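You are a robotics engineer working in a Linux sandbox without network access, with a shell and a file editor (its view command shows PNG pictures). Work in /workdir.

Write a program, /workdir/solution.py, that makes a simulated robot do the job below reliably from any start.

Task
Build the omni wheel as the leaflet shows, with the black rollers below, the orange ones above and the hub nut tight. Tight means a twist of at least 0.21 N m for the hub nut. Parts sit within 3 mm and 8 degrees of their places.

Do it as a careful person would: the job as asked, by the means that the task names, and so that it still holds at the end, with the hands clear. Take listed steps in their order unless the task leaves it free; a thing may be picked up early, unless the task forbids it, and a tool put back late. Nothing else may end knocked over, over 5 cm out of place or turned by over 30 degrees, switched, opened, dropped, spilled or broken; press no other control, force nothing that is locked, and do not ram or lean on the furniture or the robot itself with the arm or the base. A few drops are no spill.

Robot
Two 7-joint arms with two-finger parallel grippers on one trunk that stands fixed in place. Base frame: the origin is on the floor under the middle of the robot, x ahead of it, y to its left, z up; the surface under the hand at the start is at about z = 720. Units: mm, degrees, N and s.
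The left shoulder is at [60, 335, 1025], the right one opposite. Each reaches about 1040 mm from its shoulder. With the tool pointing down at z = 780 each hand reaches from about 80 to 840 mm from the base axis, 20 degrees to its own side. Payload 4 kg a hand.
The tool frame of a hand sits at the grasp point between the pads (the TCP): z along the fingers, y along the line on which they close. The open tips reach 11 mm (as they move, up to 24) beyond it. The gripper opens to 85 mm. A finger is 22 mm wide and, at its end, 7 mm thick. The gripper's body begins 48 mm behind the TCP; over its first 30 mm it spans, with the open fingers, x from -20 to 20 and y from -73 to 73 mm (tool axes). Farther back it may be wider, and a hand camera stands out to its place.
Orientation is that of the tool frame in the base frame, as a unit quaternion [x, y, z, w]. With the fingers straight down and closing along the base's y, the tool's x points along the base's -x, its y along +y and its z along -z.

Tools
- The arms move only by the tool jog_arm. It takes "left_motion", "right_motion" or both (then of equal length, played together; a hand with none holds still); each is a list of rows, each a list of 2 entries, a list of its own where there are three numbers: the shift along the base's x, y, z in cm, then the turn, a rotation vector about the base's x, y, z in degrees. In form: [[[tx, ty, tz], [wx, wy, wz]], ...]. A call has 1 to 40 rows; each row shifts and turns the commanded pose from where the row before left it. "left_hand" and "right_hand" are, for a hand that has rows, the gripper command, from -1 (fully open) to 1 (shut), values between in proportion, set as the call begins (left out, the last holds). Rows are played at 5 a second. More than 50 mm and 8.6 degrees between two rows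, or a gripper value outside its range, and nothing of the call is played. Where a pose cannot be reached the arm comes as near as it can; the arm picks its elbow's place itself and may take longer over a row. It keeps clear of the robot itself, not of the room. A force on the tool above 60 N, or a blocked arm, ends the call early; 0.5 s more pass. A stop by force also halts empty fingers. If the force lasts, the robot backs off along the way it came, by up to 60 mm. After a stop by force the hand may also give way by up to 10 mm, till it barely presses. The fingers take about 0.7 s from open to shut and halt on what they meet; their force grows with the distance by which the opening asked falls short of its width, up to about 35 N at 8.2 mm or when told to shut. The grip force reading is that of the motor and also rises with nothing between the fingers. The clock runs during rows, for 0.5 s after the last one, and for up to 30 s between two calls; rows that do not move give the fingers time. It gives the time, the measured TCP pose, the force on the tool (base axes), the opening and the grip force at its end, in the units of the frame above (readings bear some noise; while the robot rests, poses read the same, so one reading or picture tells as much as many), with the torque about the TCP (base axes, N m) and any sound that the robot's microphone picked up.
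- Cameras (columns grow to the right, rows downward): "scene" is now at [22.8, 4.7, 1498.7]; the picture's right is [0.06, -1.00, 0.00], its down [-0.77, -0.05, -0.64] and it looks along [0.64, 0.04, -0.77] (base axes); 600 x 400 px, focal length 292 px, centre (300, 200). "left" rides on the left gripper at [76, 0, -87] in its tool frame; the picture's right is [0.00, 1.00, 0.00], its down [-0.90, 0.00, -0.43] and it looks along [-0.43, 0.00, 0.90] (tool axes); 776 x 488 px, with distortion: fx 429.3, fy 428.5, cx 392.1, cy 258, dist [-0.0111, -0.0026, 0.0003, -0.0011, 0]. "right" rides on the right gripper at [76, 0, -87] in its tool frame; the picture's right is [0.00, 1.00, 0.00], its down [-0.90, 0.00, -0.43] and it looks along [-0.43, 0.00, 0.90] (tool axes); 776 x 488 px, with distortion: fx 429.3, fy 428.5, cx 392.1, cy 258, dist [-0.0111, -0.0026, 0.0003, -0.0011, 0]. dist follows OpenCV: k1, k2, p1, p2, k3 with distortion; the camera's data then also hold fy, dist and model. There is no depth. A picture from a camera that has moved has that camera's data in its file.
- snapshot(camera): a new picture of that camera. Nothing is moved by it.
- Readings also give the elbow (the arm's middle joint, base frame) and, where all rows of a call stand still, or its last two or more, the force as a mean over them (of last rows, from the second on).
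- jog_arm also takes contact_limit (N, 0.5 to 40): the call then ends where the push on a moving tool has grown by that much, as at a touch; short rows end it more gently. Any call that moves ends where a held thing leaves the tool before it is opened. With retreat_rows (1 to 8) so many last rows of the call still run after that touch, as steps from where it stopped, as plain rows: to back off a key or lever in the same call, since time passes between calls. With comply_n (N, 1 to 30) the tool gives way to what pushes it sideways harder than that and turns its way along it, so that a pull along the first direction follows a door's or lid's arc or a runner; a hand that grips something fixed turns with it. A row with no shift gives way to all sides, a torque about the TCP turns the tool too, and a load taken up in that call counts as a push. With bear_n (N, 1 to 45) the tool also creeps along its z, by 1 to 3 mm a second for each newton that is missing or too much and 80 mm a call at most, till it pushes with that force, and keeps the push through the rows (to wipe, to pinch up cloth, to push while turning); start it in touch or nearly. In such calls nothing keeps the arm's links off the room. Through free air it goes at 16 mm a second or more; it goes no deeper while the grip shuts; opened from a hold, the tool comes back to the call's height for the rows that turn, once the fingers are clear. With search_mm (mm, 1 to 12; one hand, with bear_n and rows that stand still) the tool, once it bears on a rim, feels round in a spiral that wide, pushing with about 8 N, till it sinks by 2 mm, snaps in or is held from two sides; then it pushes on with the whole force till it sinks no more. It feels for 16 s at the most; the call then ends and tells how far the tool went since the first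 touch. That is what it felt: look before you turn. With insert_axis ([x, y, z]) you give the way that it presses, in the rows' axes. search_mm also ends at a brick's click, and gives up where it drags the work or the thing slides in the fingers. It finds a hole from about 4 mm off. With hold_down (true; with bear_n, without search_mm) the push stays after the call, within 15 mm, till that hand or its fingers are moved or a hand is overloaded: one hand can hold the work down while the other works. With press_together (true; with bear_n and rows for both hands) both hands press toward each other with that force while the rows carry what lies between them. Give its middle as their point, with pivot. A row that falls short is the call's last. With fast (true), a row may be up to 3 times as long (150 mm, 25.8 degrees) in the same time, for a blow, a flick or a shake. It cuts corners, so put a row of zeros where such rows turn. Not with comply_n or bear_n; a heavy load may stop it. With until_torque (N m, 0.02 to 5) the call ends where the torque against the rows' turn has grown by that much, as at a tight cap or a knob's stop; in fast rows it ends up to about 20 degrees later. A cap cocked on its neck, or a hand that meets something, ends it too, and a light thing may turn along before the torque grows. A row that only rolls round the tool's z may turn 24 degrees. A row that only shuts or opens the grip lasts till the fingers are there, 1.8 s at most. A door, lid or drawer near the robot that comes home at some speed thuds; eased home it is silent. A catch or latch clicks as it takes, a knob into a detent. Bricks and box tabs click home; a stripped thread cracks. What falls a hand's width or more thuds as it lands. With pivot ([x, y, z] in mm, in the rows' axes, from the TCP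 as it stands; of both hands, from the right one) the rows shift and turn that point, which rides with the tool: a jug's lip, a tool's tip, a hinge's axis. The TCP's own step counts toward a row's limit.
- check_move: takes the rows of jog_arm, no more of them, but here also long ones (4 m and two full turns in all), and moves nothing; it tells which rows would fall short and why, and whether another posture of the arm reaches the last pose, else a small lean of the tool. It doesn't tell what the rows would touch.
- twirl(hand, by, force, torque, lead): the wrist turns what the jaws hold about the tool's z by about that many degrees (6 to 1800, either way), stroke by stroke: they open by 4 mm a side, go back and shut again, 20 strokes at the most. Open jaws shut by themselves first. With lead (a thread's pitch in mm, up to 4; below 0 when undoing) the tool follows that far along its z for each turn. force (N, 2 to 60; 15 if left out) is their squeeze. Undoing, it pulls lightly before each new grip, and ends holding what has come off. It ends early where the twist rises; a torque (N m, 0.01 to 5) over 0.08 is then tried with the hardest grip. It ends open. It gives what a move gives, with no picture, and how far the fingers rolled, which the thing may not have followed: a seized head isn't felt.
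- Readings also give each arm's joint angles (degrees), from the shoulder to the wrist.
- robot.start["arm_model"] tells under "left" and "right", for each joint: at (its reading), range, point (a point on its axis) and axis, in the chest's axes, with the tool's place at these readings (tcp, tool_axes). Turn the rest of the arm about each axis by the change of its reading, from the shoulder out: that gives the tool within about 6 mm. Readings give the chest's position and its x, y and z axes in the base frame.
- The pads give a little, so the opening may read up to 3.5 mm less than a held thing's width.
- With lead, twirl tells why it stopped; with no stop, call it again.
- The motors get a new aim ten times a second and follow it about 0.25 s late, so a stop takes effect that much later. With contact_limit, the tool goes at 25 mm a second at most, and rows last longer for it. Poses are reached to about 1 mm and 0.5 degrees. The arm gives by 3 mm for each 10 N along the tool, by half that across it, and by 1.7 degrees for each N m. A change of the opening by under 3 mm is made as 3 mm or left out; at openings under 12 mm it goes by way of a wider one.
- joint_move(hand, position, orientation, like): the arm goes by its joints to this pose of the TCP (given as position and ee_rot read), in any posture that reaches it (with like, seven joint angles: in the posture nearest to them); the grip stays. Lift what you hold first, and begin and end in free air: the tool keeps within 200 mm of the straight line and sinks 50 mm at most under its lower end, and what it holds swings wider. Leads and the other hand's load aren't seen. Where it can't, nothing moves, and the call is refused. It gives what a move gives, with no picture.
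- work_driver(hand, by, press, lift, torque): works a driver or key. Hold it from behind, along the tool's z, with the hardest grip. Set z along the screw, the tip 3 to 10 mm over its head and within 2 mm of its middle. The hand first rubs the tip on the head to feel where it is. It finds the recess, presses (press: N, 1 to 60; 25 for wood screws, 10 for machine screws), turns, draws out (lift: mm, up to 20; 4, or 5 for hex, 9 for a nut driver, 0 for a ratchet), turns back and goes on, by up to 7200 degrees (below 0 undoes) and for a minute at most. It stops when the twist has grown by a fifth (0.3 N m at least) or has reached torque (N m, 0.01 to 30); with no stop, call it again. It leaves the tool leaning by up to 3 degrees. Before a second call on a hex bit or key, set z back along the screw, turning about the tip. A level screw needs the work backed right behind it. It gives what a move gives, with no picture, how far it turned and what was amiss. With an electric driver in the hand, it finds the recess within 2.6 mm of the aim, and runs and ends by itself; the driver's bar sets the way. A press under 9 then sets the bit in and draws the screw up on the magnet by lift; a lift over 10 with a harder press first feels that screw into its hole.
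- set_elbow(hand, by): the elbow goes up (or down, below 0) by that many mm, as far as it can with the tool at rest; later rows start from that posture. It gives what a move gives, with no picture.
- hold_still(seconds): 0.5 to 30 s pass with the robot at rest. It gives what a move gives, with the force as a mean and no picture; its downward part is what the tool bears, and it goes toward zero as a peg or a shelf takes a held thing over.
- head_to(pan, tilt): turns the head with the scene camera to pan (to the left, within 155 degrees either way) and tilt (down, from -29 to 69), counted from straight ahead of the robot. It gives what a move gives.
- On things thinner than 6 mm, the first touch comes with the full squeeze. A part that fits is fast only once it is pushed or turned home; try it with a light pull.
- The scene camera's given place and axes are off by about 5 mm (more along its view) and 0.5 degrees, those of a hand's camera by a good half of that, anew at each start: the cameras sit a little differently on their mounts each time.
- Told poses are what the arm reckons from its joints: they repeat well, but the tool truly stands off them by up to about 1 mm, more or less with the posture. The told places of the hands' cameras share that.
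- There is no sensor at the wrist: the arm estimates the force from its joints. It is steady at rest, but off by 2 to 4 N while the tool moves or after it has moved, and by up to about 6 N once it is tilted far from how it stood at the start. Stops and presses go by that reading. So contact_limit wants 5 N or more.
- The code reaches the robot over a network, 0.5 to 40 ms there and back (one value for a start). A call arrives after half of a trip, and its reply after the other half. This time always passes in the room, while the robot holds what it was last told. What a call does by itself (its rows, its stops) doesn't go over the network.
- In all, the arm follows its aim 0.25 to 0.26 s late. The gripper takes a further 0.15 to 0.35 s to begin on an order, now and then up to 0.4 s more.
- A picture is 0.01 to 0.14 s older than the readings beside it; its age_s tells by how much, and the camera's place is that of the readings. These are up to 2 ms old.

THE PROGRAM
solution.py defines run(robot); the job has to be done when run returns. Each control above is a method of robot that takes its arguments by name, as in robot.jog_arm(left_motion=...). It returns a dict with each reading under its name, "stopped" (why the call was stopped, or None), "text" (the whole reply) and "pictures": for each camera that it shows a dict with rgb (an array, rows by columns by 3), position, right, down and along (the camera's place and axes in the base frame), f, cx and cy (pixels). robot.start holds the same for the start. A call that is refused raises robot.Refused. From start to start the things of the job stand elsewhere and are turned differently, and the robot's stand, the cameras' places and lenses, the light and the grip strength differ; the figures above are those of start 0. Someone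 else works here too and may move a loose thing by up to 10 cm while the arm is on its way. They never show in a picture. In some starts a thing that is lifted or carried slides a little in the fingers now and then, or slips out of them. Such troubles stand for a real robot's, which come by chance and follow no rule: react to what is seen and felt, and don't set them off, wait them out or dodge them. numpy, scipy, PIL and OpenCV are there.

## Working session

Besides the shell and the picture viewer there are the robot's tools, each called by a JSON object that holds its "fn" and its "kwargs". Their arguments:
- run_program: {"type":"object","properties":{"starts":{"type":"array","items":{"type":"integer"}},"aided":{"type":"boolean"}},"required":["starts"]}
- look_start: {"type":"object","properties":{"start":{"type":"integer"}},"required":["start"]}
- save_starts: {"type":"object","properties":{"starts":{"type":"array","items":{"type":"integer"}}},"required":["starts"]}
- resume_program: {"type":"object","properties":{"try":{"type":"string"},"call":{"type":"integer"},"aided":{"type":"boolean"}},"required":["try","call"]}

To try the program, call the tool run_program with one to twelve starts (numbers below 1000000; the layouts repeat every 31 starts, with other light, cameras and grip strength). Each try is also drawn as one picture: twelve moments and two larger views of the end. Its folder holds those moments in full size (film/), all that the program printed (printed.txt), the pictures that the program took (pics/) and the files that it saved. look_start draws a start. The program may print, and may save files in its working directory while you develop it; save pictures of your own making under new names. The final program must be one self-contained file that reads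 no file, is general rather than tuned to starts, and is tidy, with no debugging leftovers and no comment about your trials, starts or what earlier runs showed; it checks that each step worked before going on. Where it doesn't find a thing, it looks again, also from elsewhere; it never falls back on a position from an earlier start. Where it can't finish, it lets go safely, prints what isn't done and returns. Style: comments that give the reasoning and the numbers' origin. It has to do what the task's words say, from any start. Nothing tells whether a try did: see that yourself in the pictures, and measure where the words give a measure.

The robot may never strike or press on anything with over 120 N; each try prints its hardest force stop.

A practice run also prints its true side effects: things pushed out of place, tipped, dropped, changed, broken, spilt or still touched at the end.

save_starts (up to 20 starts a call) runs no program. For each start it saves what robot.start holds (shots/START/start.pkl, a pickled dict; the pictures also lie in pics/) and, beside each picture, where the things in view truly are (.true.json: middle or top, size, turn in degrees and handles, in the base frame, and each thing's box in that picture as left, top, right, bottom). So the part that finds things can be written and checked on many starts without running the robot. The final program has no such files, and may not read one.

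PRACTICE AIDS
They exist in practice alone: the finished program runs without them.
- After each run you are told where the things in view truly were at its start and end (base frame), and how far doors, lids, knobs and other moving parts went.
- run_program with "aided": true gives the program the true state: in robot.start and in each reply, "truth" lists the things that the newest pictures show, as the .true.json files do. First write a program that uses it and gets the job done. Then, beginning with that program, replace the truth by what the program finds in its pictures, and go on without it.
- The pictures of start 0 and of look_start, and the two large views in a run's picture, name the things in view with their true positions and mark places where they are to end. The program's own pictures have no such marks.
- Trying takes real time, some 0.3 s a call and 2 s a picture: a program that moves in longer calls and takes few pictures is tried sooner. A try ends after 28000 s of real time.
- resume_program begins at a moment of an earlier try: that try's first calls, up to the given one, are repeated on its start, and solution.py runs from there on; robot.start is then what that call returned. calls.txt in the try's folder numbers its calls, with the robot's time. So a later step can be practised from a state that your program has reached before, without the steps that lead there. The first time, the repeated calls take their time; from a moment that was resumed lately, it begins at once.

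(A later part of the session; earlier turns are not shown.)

```bash
cd /workdir && cp -r src src_v2 && wc -l src/*.py && ls runs | tail && cat runs/018_start1/log.txt | head -150
```

```text
   14 src/p0_head.py
  329 src/p1_shapes.py
  224 src/p2_vision.py
  166 src/p3_things.py
  220 src/p4_arm.py
  206 src/p5_world.py
  584 src/p6_job.py
   62 src/p9_debug.py
 1805 total
014_start2
014_start4
014_start6
015_start1
015_start2
016_start1
017_start1
017_start4
018_start1
018_start4
[3] mount [ 0.82 -0.44 -4.67] 0.98
[6] mount [-1.74 -1.42 -3.38] 0.98
[8] wheel [592.72 -10.98 739.79  -0.42   0.02  -0.  ] 0.84
[8] loose 16 mat [ 466.79 -317.05] [787.84 296.64]
[8] pick black roller right 0.27 [514.96 175.97 749.67  -0.    -0.01  -0.03] 210
[10] seen [515.01 175.19 750.54  -0.    -0.    -0.37] 0.76
[13] gripped 18.4 [-0.47 -0.37 -0.48  0.07  0.24  0.13]
[13] carry [1.43 0.43 0.43]
[15] held [ 0.37 -0.17  0.14 -0.   -2.45  0.01] 0.79
[15] wheel [592.68 -10.46 740.2   -0.22  -0.02   0.01] 0.8
[20] lowered -0.09 [ 0.38 -0.1  -1.09] [-2.4 -1.   0. ]
[24] wheel [593.01 -10.42 740.5   -0.12  -0.18   0.24] 0.76
[24]    slot 210 [-0.17  0.45  0.06  0.   -3.28  0.35] 0.64 1.0
[24] pick black roller right 0.3 [586.98 176.   749.64  -0.     0.     0.2 ] 90
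[26] seen [586.92 175.25 750.08   0.    -0.01   0.02] 0.69
[29] gripped 18.4 [-0.57 -0.75  0.23  0.02  0.09 -0.09]
[29] carry [1.33 0.41 0.32]
[31] held [ 0.5  -0.02  0.88 -0.   -1.71  0.64] 0.71
[31] wheel [592.06  -9.98 740.48   0.2    0.23   0.2 ] 0.8
[33] lowered 1.51 [-0.   -0.01  1.81] [-1.2 -3.5  4.5]
[37] wheel [591.79  -9.65 740.63   0.07   0.27   0.41] 0.76
[37]    slot 90 [-0.04  0.25  0.04 -0.    0.25 -0.29] 0.7 0.99
[37]    slot 210 [ 0.12 -0.07  0.04  0.   -0.36 -0.16] 0.76 0.99
[37] pick black roller right 0.96 [514.77 235.88 749.73   0.    -0.02   1.01] 330
[39] seen [514.71 235.12 750.5    0.     0.02   1.73] 0.68
[42] gripped 18.8 [-0.12 -0.55  0.31 -0.08 -0.1   0.15]
[42] carry [1.91 1.07 0.92]
[44] held [ 0.75 -0.07  0.54 -0.01 -1.82 -0.27] 0.74
[44] wheel [592.17 -10.55 739.86  -0.18   0.08   0.37] 0.75
[46] lowered 0.31 [ 0.43  0.14 -0.69] [-2.7 -2.   2.2]
[50] wheel [592.56 -10.93 740.38  -0.16   0.01   0.37] 0.77
[50]    slot 90 [-0.32 -0.27  0.1   0.    1.08  0.47] 0.76 0.99
[50]    slot 210 [ 0.23 -0.09  0.05 -0.    0.39 -0.39] 0.73 0.99
[50]    slot 330 [-0.13  0.46  0.04 -0.   -0.    0.21] 0.81 1.0
[50] pick black roller right 1.56 [586.88 236.17 749.61  -0.     0.     0.46] 270
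[52] seen [586.85 235.32 750.52  -0.    -0.03   0.99] 0.77
[55] gripped 18.8 [ 0.53 -0.06  0.51  0.08 -0.03 -0.06]
[55] carry [1.99 1.06 1.06]
[57] held [ 0.42 -0.36  0.4   0.   -0.4  -0.32] 0.6
[57] wheel [591.96  -9.95 740.61  -0.17   0.32   0.4 ] 0.72
[68] lowered 0.67 [ 0.3  -0.41  0.97] [-0.8 -2.8  1.3]
[72] wheel [591.88 -10.17 740.78  -0.03   0.14   0.3 ] 0.77
[72]    slot 90 [ 0.03  0.53  0.02 -0.    0.   -0.29] 0.73 0.99
[72]    slot 210 [ 0.26 -0.11  0.05  0.    0.14 -0.15] 0.76 0.99
[72]    slot 270 [ 0.21  0.15  0.01 -0.    0.31  1.69] 0.64 1.0
[72]    slot 330 [-0.09 -0.27  0.08  0.    1.8   0.14] 0.73 1.0
[72] pick black roller left 0.78 [515.1  115.97 749.68  -0.    -0.01   0.27] 150
[75] seen [514.85 114.52 749.94   0.    -0.     0.2 ] 0.73
[78] gripped 18.4 [-0.11  0.3  -0.72  0.03  0.24  0.09]
[78] carry [2.03 1.01 1.01]
[80] held [ 0.43 -0.13 -0.11 -0.   -2.26 -0.29] 0.77
[80] wheel [591.87 -10.18 739.83   0.26   0.14   0.44] 0.84
[86] lowered 0.62 [-0.01 -0.57 -0.38] [0.4 1.1 3.1]
[90] wheel [592.14  -9.49 739.92   0.17  -0.06   0.39] 0.75
[90]    slot 90 [-0.11  0.12  0.02 -0.    0.19  0.08] 0.69 1.0
[90]    slot 150 [ 0.08  0.05  0.04  0.   -0.03  0.1 ] 0.56 1.0
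[90]    slot 210 [ 0.27 -0.45  0.04 -0.    1.38  0.24] 0.81 0.99
[90]    slot 270 [-0.01 -0.69  0.06  0.01 -1.12  0.32] 0.68 1.0
[90]    slot 330 [ 0.16  0.09  0.03  0.   -0.05  1.53] 0.66 1.0
[90] pick black roller left 0.67 [587.11 116.06 749.59   0.     0.     0.51] 30
[92] seen [586.68 114.61 749.72   0.    -0.02  -0.07] 0.66
[95] gripped 18.4 [-0.22  0.42  0.5   0.   -0.14  0.05]
[95] carry [1.74 0.87 0.95]
[97] held [ 0.16  0.12  0.03  0.   -0.73  0.03] 0.74
[97] wheel [591.63 -10.01 739.86   0.29   0.07   0.33] 0.79
[100] lowered -0.62 [ 0.39 -0.41 -1.62] [1.4 3.2 2.5]
[104] wheel [591.45  -9.16 739.59   0.3    0.15   0.42] 0.78
[104]    slot 30 [-0.26  0.35  0.05  0.   -0.1   0.29] 0.67 1.0
[104]    slot 90 [-0.45  0.22  0.06 -0.    1.1  -0.66] 0.85 0.96
[104]    slot 150 [ 0.08 -0.35  0.05  0.   -0.1  -0.18] 0.7 0.99
[104]    slot 210 [ 0.19  0.01  0.03 -0.    0.23  2.71] 0.68 0.99
[104]    slot 270 [ 0.47 -0.74  0.12  0.   -1.33 -0.3 ] 0.72 0.99
[104]    slot 330 [ 0.02  0.24  0.05 -0.   -0.15  1.2 ] 0.62 1.0
[104] pick middle plate left 0.04 [697.21 171.28 739.31   0.06  -0.14   0.09] None
[106] seen [697.18 170.3  739.57   0.08  -0.06   0.09] 0.84
[109] gripped 28.1 [ 0.03  0.22  0.05  0.13 -0.08  0.34]
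[109] carry [1.07 0.07 0.07]
[111] held [-0.1  -0.01  0.01  0.05  0.09 -0.07] 0.81
[111] wheel [592.15  -9.48 740.05   0.1   -0.2    0.44] 0.76
[114] held [ 0.02  0.   -0.   -0.01 -0.03 -0.01] 0.82
[114] wheel [591.94  -9.47 739.79   0.11  -0.     0.44] 0.8
[117] entered 0.59 [-0.03 -0.14 -4.41] [1.1 0.5 0.2]
[118] lowered 0.89 [ 0.6 -0.4  0.9]
[122] wheel [592.42  -9.42 739.68   0.02  -0.24   0.15] 0.82
[122]    shaft middle plate [-0.14 -0.11 14.79  0.09  0.18  0.47] 0.84 0.91
[122] pick orange roller left 0.1 [ 515.68 -136.28  749.65   -0.     -0.01   -0.34] 120
[123] TROUBLE the left arm does not reach [ 510. -136.  799.] (too far)
[125] pick orange roller left 1.55 [ 515.65 -256.39  749.73    0.     -0.     -0.33] 120
[127] seen [ 514.83 -255.57  750.1    -0.      0.     -0.09] 0.66
[130] gripped 18.0 [-0.65  0.44 -0.04 -0.2   0.11 -0.03]
[130] carry [2.96 2.26 3.22]
[132] held [ 0.   -0.27  0.27  0.    0.19 -0.77] 0.76
[132] wheel [591.78 -10.78 739.25  -0.08   0.13   0.07] 0.8
[138] lowered -0.29 [ 0.39 -0.2  -1.29] [0.6 0.6 1.5]
[142] wheel [591.99 -11.08 739.35  -0.23  -0.09   0.18] 0.76
[142]    slot 120 [ 0.09 -0.49  0.05  0.   -0.62  0.85] 0.71 0.97
[142] pick orange roller left 1.78 [ 587.6  -256.55  749.94    0.      0.02   -0.11] 300
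[144] seen [ 586.9  -255.4   750.18   -0.     -0.01   -0.14] 0.72
[147] gripped 18.4 [ 0.28  0.51  0.42 -0.14  0.09 -0.18]
[147] carry [2.7  1.66 3.04]
[149] held [ 0.15 -0.14  0.03  0.    0.38 -0.27] 0.7
[149] wheel [591.79 -10.66 739.14  -0.11   0.08   0.09] 0.78
[157] lowered -0.89 [-0.16  0.13 -1.89] [-0.7  0.6  1.6]
[161] wheel [591.81 -10.87 739.3   -0.21  -0.11   0.3 ] 0.79
[161]    slot 120 [ 0.14 -0.06  0.07  0.   -0.59 -2.31] 0.67 0.97
[161]    slot 300 [-0.43 -0.09  0.05 -0.    0.86 -0.07] 0.74 0.95
[161] pick orange roller right 0.88 [ 587.55 -136.27  749.75    0.      0.02    0.18] 240
[164] seen [ 587.05 -134.94  750.45   -0.     -0.01   -0.1 ] 0.69
[167] gripped 18.0 [-0.54  1.07 -0.98 -0.02 -0.24 -0.23]
[167] carry [1.83 0.89 0.82]
[169] held [-0.06  0.12  0.75  0.    0.21  0.36] 0.67
[169] wheel [591.9   -9.63 740.06  -0.04   0.15   0.23] 0.75
[173] lowered 0.04 [ 0.18 -0.25 -0.96] [ 0.  -2.9  1. ]
[177] wheel [591.67  -9.94 740.35   0.11   0.2   -0.06] 0.68
[177]    slot 120 [-0.04 -0.32  0.08 -0.   -0.24  0.53] 0.72 0.96
[177]    slot 240 [ 0.06  0.02  0.06 -0.    0.56  1.73] 0.75 0.96
[177]    slot 300 [-0.19 -0.52  0.05 -0.   -0.11  0.36] 0.8 0.96
[177] pick orange roller right 0.76 [ 515.68 -136.28  749.65   -0.     -0.01   -0.34] 0
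[179] seen [ 515.22 -134.99  750.53    0.     -0.     -0.08] 0.71
[182] gripped 18.8 [ 0.48 -0.08 -0.1   0.06 -0.01  0.29]
[182] carry [2.33 1.32 1.32]
[184] held [-0.23 -0.16  0.11  0.    0.5  -0.31] 0.67
[184] wheel [592.66 -10.69 739.6   -0.36  -0.02  -0.03] 0.76
[186] lowered -0.79 [-0.2   0.08 -1.79] [-4.2 -1.9  0.2]
[190] wheel [593.19 -11.04 739.96  -0.21  -0.27   0.15] 0.74
[190]    slot 0 [-0.18  0.33  0.08  0.    0.7  -0.79] 0.83 0.95
[190]    slot 120 [-0.05 -0.24  0.12  0.    0.72 -1.11] 0.8 0.98
[190]    slot 240 [ 0.45 -0.23  0.08  0.   -0.82 -0.55] 0.88 0.97
[190]    slot 300 [-0.08  0.13  0.09  0.   -0.27  0.35] 0.78 0.96
[190] pick orange roller right 1.16 [ 587.56 -196.39  749.89    0.      0.01   -0.01] 60
[192] seen [ 587.04 -195.13  750.51   -0.     -0.     -0.09] 0.74
[195] gripped 18.4 [-0.09 -0.72  1.28  0.3  -0.12 -0.11]
[195] carry [2.61 1.62 1.63]
[197] held [ 0.35  0.37 -0.04 -0.    0.36 -0.03] 0.69
[197] wheel [592.17  -9.7  740.39  -0.05  -0.11   0.1 ] 0.68
[207] lowered -0.48 [ 0.23 -0.11 -1.48] [ 1.3 -1.4  0.2]
[211] wheel [591.83  -9.38 740.48   0.26   0.04   0.26] 0.73
[211]    slot 0 [ 0.14  0.28  0.07  0.   -0.55  1.66] 0.72 0.95
[211]    slot 60 [-0.14  0.49  0.05 -0.   -0.36 -0.33] 0.81 0.96
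[211]    slot 120 [-0.26 -0.21  0.1  -0.    0.68 -0.31] 0.8 0.95
[211]    slot 240 [-0.02 -0.04  0.02 -0.    0.37  1.91] 0.73 0.95
[211]    slot 300 [-0.15 -0.58  0.07 -0.   -0.7  -0.13] 0.82 0.97
[211] pick orange roller right 1.45 [ 515.65 -196.5   749.8     0.     -0.     -0.06] 180
[213] seen [ 515.71 -195.21  750.67    0.      0.01    0.13] 0.7
[216] gripped 18.8 [ 0.07 -0.   -0.33 -0.15  0.1  -0.03]
[216] carry [2.5  6.52 1.5 ]
[218] held [-0.06  0.28 -0.41  0.    0.19  0.1 ] 0.68
[218] wheel [592.41 -11.02 739.9   -0.38   0.12   0.1 ] 0.72
[221] lowered -0.38 [ 0.02  0.14 -1.38] [-3.6 -3.   0.4]
[225] wheel [592.72 -11.27 740.22  -0.26  -0.07   0.16] 0.68
```

```bash
cd /workdir && cat src/p0_head.py src/p1_shapes.py src/p2_vision.py
```

```text
"""Builds the omni wheel of the leaflet with two arms.

Units are mm, degrees, N and s; poses are 4 x 4 matrices in the base frame.
"""
from contextlib import suppress
from dataclasses import dataclass, replace
from functools import cached_property, lru_cache
from itertools import product

import cv2
import numpy as np
from scipy.optimize import linear_sum_assignment
from scipy.spatial.transform import Rotation


# ---------------------------------------------------------------- poses

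def turn(axis, degrees):
    """Pose that turns about the x, y or z axis."""
    return pose(rotation=Rotation.from_euler(axis, degrees, degrees=True).as_matrix())


def pose(position=(0, 0, 0), rotation=np.eye(3)):
    result = np.eye(4)
    result[:3, :3], result[:3, 3] = rotation, position
    return result


def shift(x=0.0, y=0.0, z=0.0):
    return pose((x, y, z))


def up(by, frame):
    return shift(z=by) @ frame


def upright(frame):
    return shift(*frame[:3, 3]) @ turn("z", azimuth(frame[:, 0]))


def spin(vector):
    """Rotation matrix of a rotation vector in degrees."""
    return Rotation.from_rotvec(vector, degrees=True).as_matrix()


def turn_between(start, end):
    """Rotation vector (base axes, degrees) from one pose's orientation to another's."""
    return Rotation.from_matrix(end[:3, :3] @ start[:3, :3].T).as_rotvec(degrees=True)


def apply(frame, points):
    return np.asarray(points, float) @ frame[:3, :3].T + frame[:3, 3]


def azimuth(vector):
    return np.degrees(np.arctan2(vector[1], vector[0]))


def wrap(angle, period=360.0):
    return (angle + period / 2) % period - period / 2


def tilt(frame):
    return np.degrees(np.arccos(np.clip(frame[2, 2], -1, 1)))


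inv = np.linalg.inv
norm = np.linalg.norm


# ---------------------------------------------------------------- shapes

def ring(radius, corners, first=0.0):
    angles = np.radians(first + np.arange(corners) * 360 / corners)
    return radius * np.c_[np.cos(angles), np.sin(angles)]


def hexagon(across_flats):
    return ring(across_flats / np.sqrt(3), 6, 30)


def oblong(x0, x1, y0, y1):
    return np.array([(x0, y0), (x1, y0), (x1, y1), (x0, y1)], float)


def turned(polygon, degrees):
    return np.asarray(polygon, float) @ turn("z", degrees)[:2, :2].T


class Shape:
    """A union of convex prisms along z, with points sampled on the edges that a camera sees."""

    SPACING = 1.5  # between edge samples: about 5 px at working distance

    def __init__(self):
        self.solids, self.corners, self.samples, self.lathes = [], [], [], []

    def line(self, start, end, sides=np.zeros((2, 3))):
        """An edge; `sides` are the two directions off it, to test whether it is buried."""
        start, end = np.array(start, float), np.array(end, float)
        length = norm(end - start)
        count = max(1, round(length / self.SPACING))
        for t in (np.arange(count) + 0.5) / count:
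            self.samples.append([start + t * (end - start), (end - start) / length, *sides])

    def outline(self, polygon, z):
        for start, end in zip(polygon, np.roll(polygon, -1, 0)):
            self.line([*start, z], [*end, z])

    def solid(self, polygon, z0, z1):
        """A prism that hides things but has no edges of its own."""
        polygon = np.array(polygon, float)
        if cv2.contourArea(polygon.astype(np.float32), True) < 0:
            polygon = polygon[::-1]
        sides = np.roll(polygon, -1, 0) - polygon
        normals = np.c_[sides[:, 1], -sides[:, 0], np.zeros(len(sides))] / norm(sides, axis=1)[:, None]
        walls = np.c_[normals, (normals[:, :2] * polygon).sum(1)]
        self.solids.append(np.r_[walls, [[0, 0, 1, z1], [0, 0, -1, -z0]]])
        self.corners += [(*corner, z) for corner in polygon for z in (z0, z1)]
        return polygon, sides, normals

    def prism(self, polygon, z0, z1):
        polygon, sides, normals = self.solid(polygon, z0, z1)
        for i, corner in enumerate(polygon):
            for z in (z0, z1):
                self.line([*corner, z], [*(corner + sides[i]), z], [normals[i], (0, 0, 1)])
            if normals[i] @ normals[i - 1] < 0.9:  # a real corner, not a step along a curve
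                off = inv([normals[i, :2], normals[i - 1, :2]]).T
                self.line([*corner, z0], [*corner, z1], np.c_[off, [0, 0]])

    def cylinder(self, radius, z0, z1, corners=48):
        self.prism(ring(radius, corners), z0, z1)
        heights = np.linspace(z0 + 0.7, z1 - 0.7, max(2, round((z1 - z0) / self.SPACING)))
        self.lathes.append((heights, np.full(len(heights), radius)))

    def finish(self):
        """Drops edges that lie inside the union or on a flat face of it."""
        self.planes = np.vstack(self.solids).astype(np.float32)
        self.first = np.cumsum([0] + [len(solid) for solid in self.solids[:-1]])
        points, tangents, one, other = np.array(self.samples, float).reshape(-1, 4, 3).transpose(1, 0, 2)
        filled = sum((self.distance(points + 0.25 * (a * one + b * other)) < 0.02).astype(int)
                     for a in (-1, 1) for b in (-1, 1))
        real = (filled % 2 == 1) | ~one.any(1)
        self.points, self.tangents = points[real], tangents[real]
        corners = np.vstack(self.corners)
        self.middle = (corners.min(0) + corners.max(0)) / 2
        self.radius = norm(corners - self.middle, axis=1).max()
        return self

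    def distance(self, points):
        """A lower bound of each point's distance from the shape; below zero inside."""
        beyond = points @ self.planes[:, :3].T - self.planes[:, 3]
        return np.maximum.reduceat(beyond, self.first, axis=1).min(1)

    def hides(self, points, eye):
        """Which lines of sight from the points to the eye run through the shape."""
        sight, normals = eye - points, self.planes[:, :3].T
        near = norm(np.cross(sight, eye - self.middle), axis=1) < self.radius * norm(sight, axis=1)
        room = self.planes[:, 3] - 0.15 - points[near].astype(np.float32) @ normals  # 0.15: not by their own face
        rate = sight[near].astype(np.float32) @ normals
        rate[rate == 0] = 1e-9
        crossing = room / rate
        enter = np.maximum.reduceat(np.where(rate < 0, crossing, 0), self.first, axis=1)
        leave = np.minimum.reduceat(np.where(rate > 0, crossing, 1), self.first, axis=1)
        near[near] = (leave > np.maximum(enter, 0)).any(1)
        return near

    def edges(self, eye):
        """Edge samples and tangents, with the outlines of round faces as seen from the eye."""
        points, tangents = [self.points], [self.tangents]
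        for z, radius in self.lathes:
            cosine = (radius + np.gradient(radius, z) * (eye[2] - z)) / np.hypot(*eye[:2])
            if abs(cosine).max() < 1:
                for side in (-1, 1):
                    angle = np.arctan2(eye[1], eye[0]) + side * np.arccos(cosine)
                    contour = np.c_[radius * np.cos(angle), radius * np.sin(angle), z]
                    along = np.gradient(contour, axis=0)
                    points.append(contour)
                    tangents.append(along / norm(along, axis=1)[:, None])
        return np.vstack(points), np.vstack(tangents)


# The kit's dimensions were measured in close pictures from all sides, scaled by the
# mat's 50 mm grid; they are good to about 0.1 mm. Each part has its origin in the middle
# of its underside and a flat of its hexagon toward x; a roller has its axle along z.
SLOT_RADIUS = 40.0                        # of the rollers' axles from the wheel's axis
HALF_GAP, RIM, POST_INSIDE = 13.6, 48.6, 33.0
BASE_HEIGHT, MIDDLE_HEIGHT, COVER_HEIGHT, COLLAR_HEIGHT, NUT_HEIGHT = 14.4, 24.6, 15.9, 8.6, 13.8
SHAFT_TOP, STUD_TOP = 61.6, 73.5
SLOT_DEPTH = 5.5
ROLLER_RADIUS, PIN_RADIUS = 9.6, 1.5
HUB_RADIUS, COLLAR_RADIUS, NUT_RADIUS = 14.0, 15.9, 15.65
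ROLLER_LENGTH = 36.0                      # over its pins
TAN30 = np.tan(np.radians(30))


def on_rim(across):
    return np.sqrt(RIM ** 2 - across ** 2), across


def add_posts(shape, first_gap, z0, z1):
    """Six posts, each with two slots; drawn per half post as (radial, across the gap)."""
    inner, outer, back = 37.6, 42.4, 18.6
    halves = [([(POST_INSIDE, HALF_GAP), (inner, HALF_GAP), (inner, inner * TAN30),
                (POST_INSIDE, POST_INSIDE * TAN30)], z1),
              ([(outer, HALF_GAP), on_rim(HALF_GAP), on_rim(18.7), (outer, 23.75)], z1),
              ([(inner, back), (outer, back), (outer, 23.75), on_rim(RIM / 2), (inner, inner * TAN30)], z1),
              (oblong(inner, outer, HALF_GAP, back), z1 - SLOT_DEPTH)]
    for gap in range(first_gap, 360, 60):
        for side in (1, -1):
            for polygon, top in halves:
                shape.prism(turned(np.array(polygon) * [1, side], gap), z0, top)


def add_spokes(shape, first, length, z0, z1):
    for angle in range(first, 360, 60):
        shape.prism(turned(oblong(25, length, -5.5, 5.5), angle), z0, z1)


def add_caps(shape, first):
    """The six feet with which a plate closes the slots below it."""
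    half = 30 - np.degrees(np.arcsin(HALF_GAP / RIM))
    arc = [turned((RIM, 0), angle) for angle in np.linspace(-half, half, 6)]
    corner = turned((POST_INSIDE, HALF_GAP), -30)
    for angle in range(first, 360, 60):
        shape.prism(turned([corner, *arc, corner * [1, -1]], angle), 0, 6.9)


def base_shape():
    shape = Shape()
    shape.cylinder(29.45, 0, 3.7, 96)
    shape.cylinder(HUB_RADIUS, 3.7, 12.6)
    shape.solid(ring(12.3, 24), 12.6, BASE_HEIGHT)  # the hub's chamfered top
    shape.prism(hexagon(14), BASE_HEIGHT, SHAFT_TOP)
    shape.cylinder(3.2, SHAFT_TOP, STUD_TOP, 16)
    add_spokes(shape, 0, 36, 0, 3.7)
    add_posts(shape, 30, 0, BASE_HEIGHT)
    return shape.finish()


def jig_shape():
    """The wooden blocks round the base: one behind each post, and one in two of the gaps."""
    shape = Shape()
    for angle in range(0, 360, 60):
        shape.prism(turned(oblong(50.2, 58.3, -7.05, 7.05), angle), 0, 7)
    for angle in (90, 270):
        shape.prism(turned(oblong(51.4, 58.3, -9.1, 9.1), angle), 0, 7)
    return shape.finish()


def plate_shape(height, disc_top, first_cap):
    shape = Shape()
    shape.cylinder(29.45, 7, disc_top, 96)
    shape.cylinder(HUB_RADIUS, 0, height)
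    shape.outline(hexagon(14.5), height)
    add_spokes(shape, first_cap, 46, 6.9, disc_top)
    add_caps(shape, first_cap)
    return shape


def middle_shape():
    shape = plate_shape(MIDDLE_HEIGHT, 10.6, 0)
    add_spokes(shape, 30, 36, 7, 10.6)
    add_posts(shape, 0, 10.2, MIDDLE_HEIGHT)
    return shape.finish()


def ring_shape(radius, height, hole):
    shape = Shape()
    shape.cylinder(radius, 0, height)
    shape.outline(hole, height)
    return shape.finish()


def roller_shape():
    shape = Shape()
    half, end_radius = 13.0, 7.9
    z = np.linspace(-half, half, 19)
    radius = ROLLER_RADIUS - (ROLLER_RADIUS - end_radius) * (z / half) ** 2
    for i in range(0, 18, 3):
        shape.solid(ring(min(radius[i], radius[i + 3]), 24), max(z[i] - 0.2, -half), min(z[i + 3] + 0.2, half))
    shape.lathes.append((z[1:-1], radius[1:-1]))
    for side in (1, -1):
        shape.outline(ring(end_radius, 32), side * half)
        shape.cylinder(PIN_RADIUS, *sorted([side * half, side * ROLLER_LENGTH / 2]), 12)
    return shape.finish()


BASE, JIG, MIDDLE, ROLLER = base_shape(), jig_shape(), middle_shape(), roller_shape()
COVER = plate_shape(COVER_HEIGHT, 9.6, 30).finish()
COLLAR = ring_shape(COLLAR_RADIUS, COLLAR_HEIGHT, hexagon(14.5))
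NUT = ring_shape(NUT_RADIUS, NUT_HEIGHT, ring(4.0, 16))


def tip_reach(opening):
    """How far the fingertips stand beyond the TCP: they swing on links of 57.5 mm, from 11 to 24."""
    return np.sqrt(57.5 ** 2 - (opening / 2 - 5.7) ** 2) - 33.0


def pad_shape(opening):
    """Both pads (22 x 37.5 x 6.6, round corners), and the pose of that drawing in the tool frame."""
    shape, tip = Shape(), tip_reach(opening)
    corner = [(5.5, tip - 5.5) + turned((5.5, 0), angle) for angle in np.linspace(0, 90, 6)]
    face = np.array([(11, tip - 37.5), *corner, *(np.array(corner)[::-1] * [-1, 1]), (-11, tip - 37.5)])
    for side in (1, -1):
        inside, rubber, outside = (side * (opening / 2 + depth) for depth in (0, 1.25, 6.55))
        shape.solid(face, *sorted([inside, outside]))
        for start, end in zip(face[3:-1], face[4:]):
            shape.line([*start, inside], [*end, inside])
        for start, end in zip(face[:3], face[1:4]):
            shape.line([*start, outside], [*end, outside])
        shape.line([*face[0], rubber], [*face[1], rubber])
        shape.line([*face[0], rubber], [*face[0], outside])
        shape.line([*face[3], inside], [*face[3], outside])
    return shape.finish(), turn("x", 90)


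@lru_cache
def finger_shape(opening):
    """The room that the fingers and their links take up, and that drawing's pose in the tool frame."""
    shape, tip = Shape(), tip_reach(opening)
    # Half width, then corners as (outward from the pad's face, back from the tip).
    pieces = [(11.0, [(0, 0), (7.5, 0), (7.5, 37.5), (0, 37.5)]),
              (7.5, [(7, 6), (13, 7), (15, 35), (7, 37.5)]),
              (13.5, [(0, 37.5), (17, 35), (28, 45), (32, 52), (0, 52)]),
              (19.5, [(-1, 39), (13, 39), (13, 100), (-1, 100)]),
              (13.5, [(12, 52), (32, 52), (52, 90), (12, 100)])]
    for side in (1, -1):
        for half, corners in pieces:
            shape.solid([(tip - back, side * (opening / 2 + out)) for out, back in corners], -half, half)
    return shape.finish(), turn("y", -90)


def palm_shape():
    """The gripper's body and the camera, in the tool frame."""
    shape = Shape()
    shape.solid(oblong(-20, 20, -60, 60), -78, -48)
    shape.solid(oblong(-45, 45, -55, 55), -200, -78)
    shape.solid(oblong(20, 105, -25, 25), -130, -74)
    return shape.finish()


PALM = palm_shape()

# ---------------------------------------------------------------- pictures

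def told_camera(picture):
    axes = Rotation.from_matrix(np.c_[picture["right"], picture["down"], picture["along"]])
    return pose(picture["position"], axes.as_matrix())


class View:
    """A picture and the camera that took it.

    A hand camera is placed by the tool's pose and its measured `mount` on the tool, since
    its told place is several millimetres off.
    """

    def __init__(self, picture, tool=None, mount=None, opening=None):
        self.picture = picture
        self.rgb = np.ascontiguousarray(picture["rgb"])
        self.smooth = cv2.GaussianBlur(self.rgb.astype(np.float32), (0, 0), 0.7)
        self.frame = told_camera(picture) if tool is None else tool @ mount
        self.focal = np.array([picture["f"], picture.get("fy", picture["f"])])
        self.centre = np.array([picture["cx"], picture["cy"]]) - 0.5  # pixel middles are whole numbers here
        self.dist = np.array(picture.get("dist", np.zeros(5)), float)
        self.tool, self.opening = tool, opening
        self.fingers = []
        if tool is not None:
            shape, drawn = finger_shape(opening)
            self.fingers = [(shape, tool @ drawn)]

    @property
    def eye(self):
        return self.frame[:3, 3]

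    @cached_property
    def colours(self):
        """Log red over green, log blue over green and log brightness, less those of the green mat.

        That takes out the light and the camera's colour cast.
        """
        logs = np.log(self.smooth + 8)  # 8: keeps the grain of dark pixels small
        values = np.dstack([logs[..., 0] - logs[..., 1], logs[..., 2] - logs[..., 1], logs.mean(2)])
        usual = np.array([-0.35, -0.21, 4.76])  # the mat, over many lights
        green = norm(values[..., :2] - usual[:2], axis=2) < 0.2
        return values - (np.median(values[green], 0) if green.mean() > 0.01 else usual)

    @cached_property
    def finger_mask(self):
        return self.silhouette(self.fingers)

    def silhouette(self, bodies):
        rows, columns = self.rgb.shape[:2]
        pixels = np.mgrid[2:rows:4, 2:columns:4][::-1].transpose(1, 2, 0)
        covered = self.hidden(self.eye + 900 * self.rays(pixels), bodies).reshape(pixels.shape[:2])
        return cv2.resize(cv2.dilate(covered.astype(np.uint8), None), (columns, rows)) > 0

    def sample(self, image, points):
        """An image's values where the points (rows x columns x 3) show."""
        return cv2.remap(image.astype(np.float32), self.project(points).astype(np.float32), None, cv2.INTER_LINEAR)

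    @cached_property
    def slopes(self):
        """Blurred, saturating strength (0 to 1) of edges in eight directions."""
        dx, dy = (cv2.Sobel(self.smooth, -1, *order, scale=1 / 8) for order in ((1, 0), (0, 1)))
        total = norm(np.sqrt(dx ** 2 + dy ** 2), axis=2)
        across = [norm(dx * np.cos(angle) + dy * np.sin(angle), axis=2) for angle in np.arange(8) * np.pi / 8]
        return np.stack([cv2.GaussianBlur(np.clip((total - 2) / 10, 0, 1) * (slope / (total + 1e-6)) ** 4, (0, 0), 1.0)
                         for slope in across])

    def project(self, points):
        local = (np.asarray(points, float) - self.eye) @ self.frame[:3, :3]
        depth = np.maximum(local[..., 2], 1.0)
        x, y = local[..., 0] / depth, local[..., 1] / depth
        k1, k2, p1, p2, k3 = self.dist
        r2 = np.minimum(x * x + y * y, 2.0)  # the lens model holds within the picture only
        gain = 1 + r2 * (k1 + r2 * (k2 + r2 * k3))
        return np.stack([x * gain + 2 * p1 * x * y + p2 * (r2 + 2 * x * x),
                         y * gain + p1 * (r2 + 2 * y * y) + 2 * p2 * x * y], -1) * self.focal + self.centre

    def rays(self, pixels):
        matrix = np.array([[self.focal[0], 0, self.centre[0]], [0, self.focal[1], self.centre[1]], [0, 0, 1]])
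        flat = cv2.undistortPoints(np.array(pixels, float).reshape(-1, 1, 2), matrix, self.dist).reshape(-1, 2)
        return np.c_[flat, np.ones(len(flat))] @ self.frame[:3, :3].T

    def on_level(self, pixels, z):
        """Where the pixels' rays meet the level plane at height z."""
        rays = self.rays(pixels)
        return self.eye + rays * ((z - self.eye[2]) / np.minimum(rays[:, 2], -1e-3))[:, None]

    def within(self, pixels, margin=4):
        size = np.array(self.rgb.shape[1::-1])
        return ((pixels > margin) & (pixels < size - 1 - margin)).all(-1)

    def hidden(self, points, bodies):
        result = np.zeros(len(points), bool)
        for shape, frame in bodies:
            back = inv(frame)
            result[~result] = shape.hides(apply(back, points[~result]), apply(back, self.eye))
        return result

    def shows(self, points, screens):
        result = self.within(self.project(points))
        result[result] = ~self.hidden(points[result], [*self.fingers, *screens])
        return result

    def visible_edges(self, bodies, screens):
        """Edge samples of the bodies in plain sight, with the edges' normals in the picture."""
        points, tangents = [], []
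        for shape, frame in bodies:
            local, along = shape.edges(apply(inv(frame), self.eye))
            points.append(apply(frame, local))
            tangents.append(along @ frame[:3, :3].T)
        points, tangents = np.vstack(points), np.vstack(tangents)
        pixels = self.project(points)
        along = self.project(points + tangents) - pixels
        length = norm(along, axis=1)
        keep = self.shows(points, [*bodies, *screens]) & (length > 0.3 * np.median(length))  # not seen end on
        return points[keep], along[keep, ::-1] * [1, -1] / length[keep, None]

    def nearest_edges(self, pixels, normals, reach):
        """Offset (px) along each normal to the best colour step within reach, and a weight for it."""
        steps = np.arange(-reach - 1.5, reach + 1.51, 0.5)
        sideways = normals[:, ::-1] * [1, -1]
        spots = (pixels[:, None, None] + normals[:, None, None] * steps[:, None, None]
                 + sideways[:, None, None] * np.array([-1.2, 0, 1.2])[:, None])
        spots = spots.reshape(len(pixels), -1, 2).astype(np.float32)
        colours = cv2.remap(self.smooth, spots, None, cv2.INTER_CUBIC, borderMode=cv2.BORDER_REPLICATE)
        colours = colours.reshape(len(pixels), len(steps), 3, 3).mean(2)
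        slope = norm(colours[:, 2:] - colours[:, :-2], axis=2)
        before, here, after, steps = slope[:, :-2], slope[:, 1:-1], slope[:, 2:], steps[2:-2]
        merit = np.where((here >= before) & (here > after), np.sqrt(here) * np.exp(-(steps / reach) ** 2), 0)
        best = np.arange(len(pixels)), merit.argmax(1)
        bend = np.minimum(before[best] - 2 * here[best] + after[best], -1e-6)
        offsets = steps[best[1]] + np.clip(0.25 * (before[best] - after[best]) / bend, -0.25, 0.25)
        # Grain makes steps of up to 3 levels a pixel; from 13 on it is surely an edge.
        return offsets, np.clip((here[best] - 3) / 10, 0, 1) * (merit[best] > 0)

    def edge_strength(self, pixels, normals):
        layer = np.round(np.arctan2(normals[:, 1], normals[:, 0]) / np.pi * 8).astype(int) % 8
        spots = np.clip(np.round(pixels).astype(int), 0, np.array(self.rgb.shape[1::-1]) - 1)
        return self.slopes[layer, spots[..., 1], spots[..., 0]]


def placed(parts, frame):
    return [(shape, frame @ relative) for shape, relative in parts]


def alone(shape):
    return [(shape, np.eye(4))]


def search(view, parts, trials, moves, screens=()):
    """Tries the parts' edges in all trial poses, each at all moves (n x 3); returns the best pose."""
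    best, best_score = trials[0], 0.0
    for trial in trials:
        points, normals = view.visible_edges(placed(parts, trial), screens)
        if len(points) < 20:
            continue
        stride = 1 + len(points) // 300
        scores = view.edge_strength(view.project(points[::stride] + moves[:, None]), normals[::stride]).mean(1)
        if scores.max() > best_score:
            best, best_score = shift(*moves[scores.argmax()]) @ trial, scores.max()
    return best


def grid(*spans, step):
    axes = [np.arange(-round(span / step), round(span / step) + 1) * step for span in spans]
    return np.stack(np.meshgrid(*axes), -1).reshape(-1, len(spans))


def fit(views, parts, frame, spread, screens=(), reaches=(4, 2.5, 1.5, 1.5), expected=None, axes=np.eye(3)):
    """Lays the edges of rigidly joined parts onto those in the pictures.

    `spread` is how far the pose may be expected to differ from `expected` (else from the first
    guess): three shifts and three turns along `axes`. Returns the pose and the share of the
    visible edges that were found within a pixel.
    """
    expected = frame if expected is None else expected
    stiffness = np.diag(1 / np.array(spread, float) ** 2)
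    share = 0.0
    for reach in reaches:
        rows, offsets, weights = [], [], []
        for view in views:
            points, normals = view.visible_edges(placed(parts, frame), screens)
            if len(points) < 12:
                continue
            pixels = view.project(points)
            offset, weight = view.nearest_edges(pixels, normals, reach)
            motions = [*axes.T, *(np.cross(np.radians(axis), points - frame[:3, 3]) for axis in axes.T)]
            rows.append(np.stack([((view.project(points + 0.01 * motion) - pixels) * normals).sum(1) / 0.01
                                  for motion in motions], 1))
            offsets.append(offset)
            weights.append(weight)
        if not rows:
            return frame, 0.0
        rows, offsets, weights = np.vstack(rows), np.concatenate(offsets), np.concatenate(weights)
        strayed = np.r_[(frame[:3, 3] - expected[:3, 3]) @ axes, turn_between(expected, frame) @ axes]
        step = np.zeros(6)
        for _ in range(8):
            # Neighbouring samples err together, so each counts as good to one pixel only.
            robust = weights / (1 + ((offsets - rows @ step) / (reach / 3)) ** 2)
            step = np.linalg.solve(rows.T @ (rows * robust[:, None]) + stiffness,
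                                   rows.T @ (robust * offsets) - stiffness @ strayed)
        share = np.mean((abs(offsets - rows @ step) < 1) * np.minimum(3 * weights, 1))
        frame = pose(frame[:3, 3] + axes @ step[:3], spin(axes @ step[3:]) @ frame[:3, :3])
    return frame, share


def find_mount(pictures, opening, told):
    """A hand camera's true pose on the tool, from where its own open pads show.

    The pictures are all treated as taken from one tool pose, so that only the pads agree.
    """
    pads, views = [pad_shape(opening)], [View(picture) for picture in pictures]
    # A camera is said to sit about 3 mm off, more along its view: search three to four times that.
    moves = (grid(9, 9, 0, step=0.6)[:, None] + grid(0, 0, 13, step=1.3)).reshape(-1, 3) @ told[:3, :3].T
    scores = np.zeros(len(moves))
    for view in views:
        view.frame = told
        points, normals = view.visible_edges(pads, [])
        for some in np.array_split(np.arange(len(moves)), 20):
            scores[some] += view.edge_strength(view.project(points[::2] + moves[some, None]), normals[::2]).mean(1)
    seen, share = fit(views, pads, shift(*moves[scores.argmax()]), (20, 20, 20, 0.15, 0.15, 0.15))
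    return inv(seen) @ told, share
```

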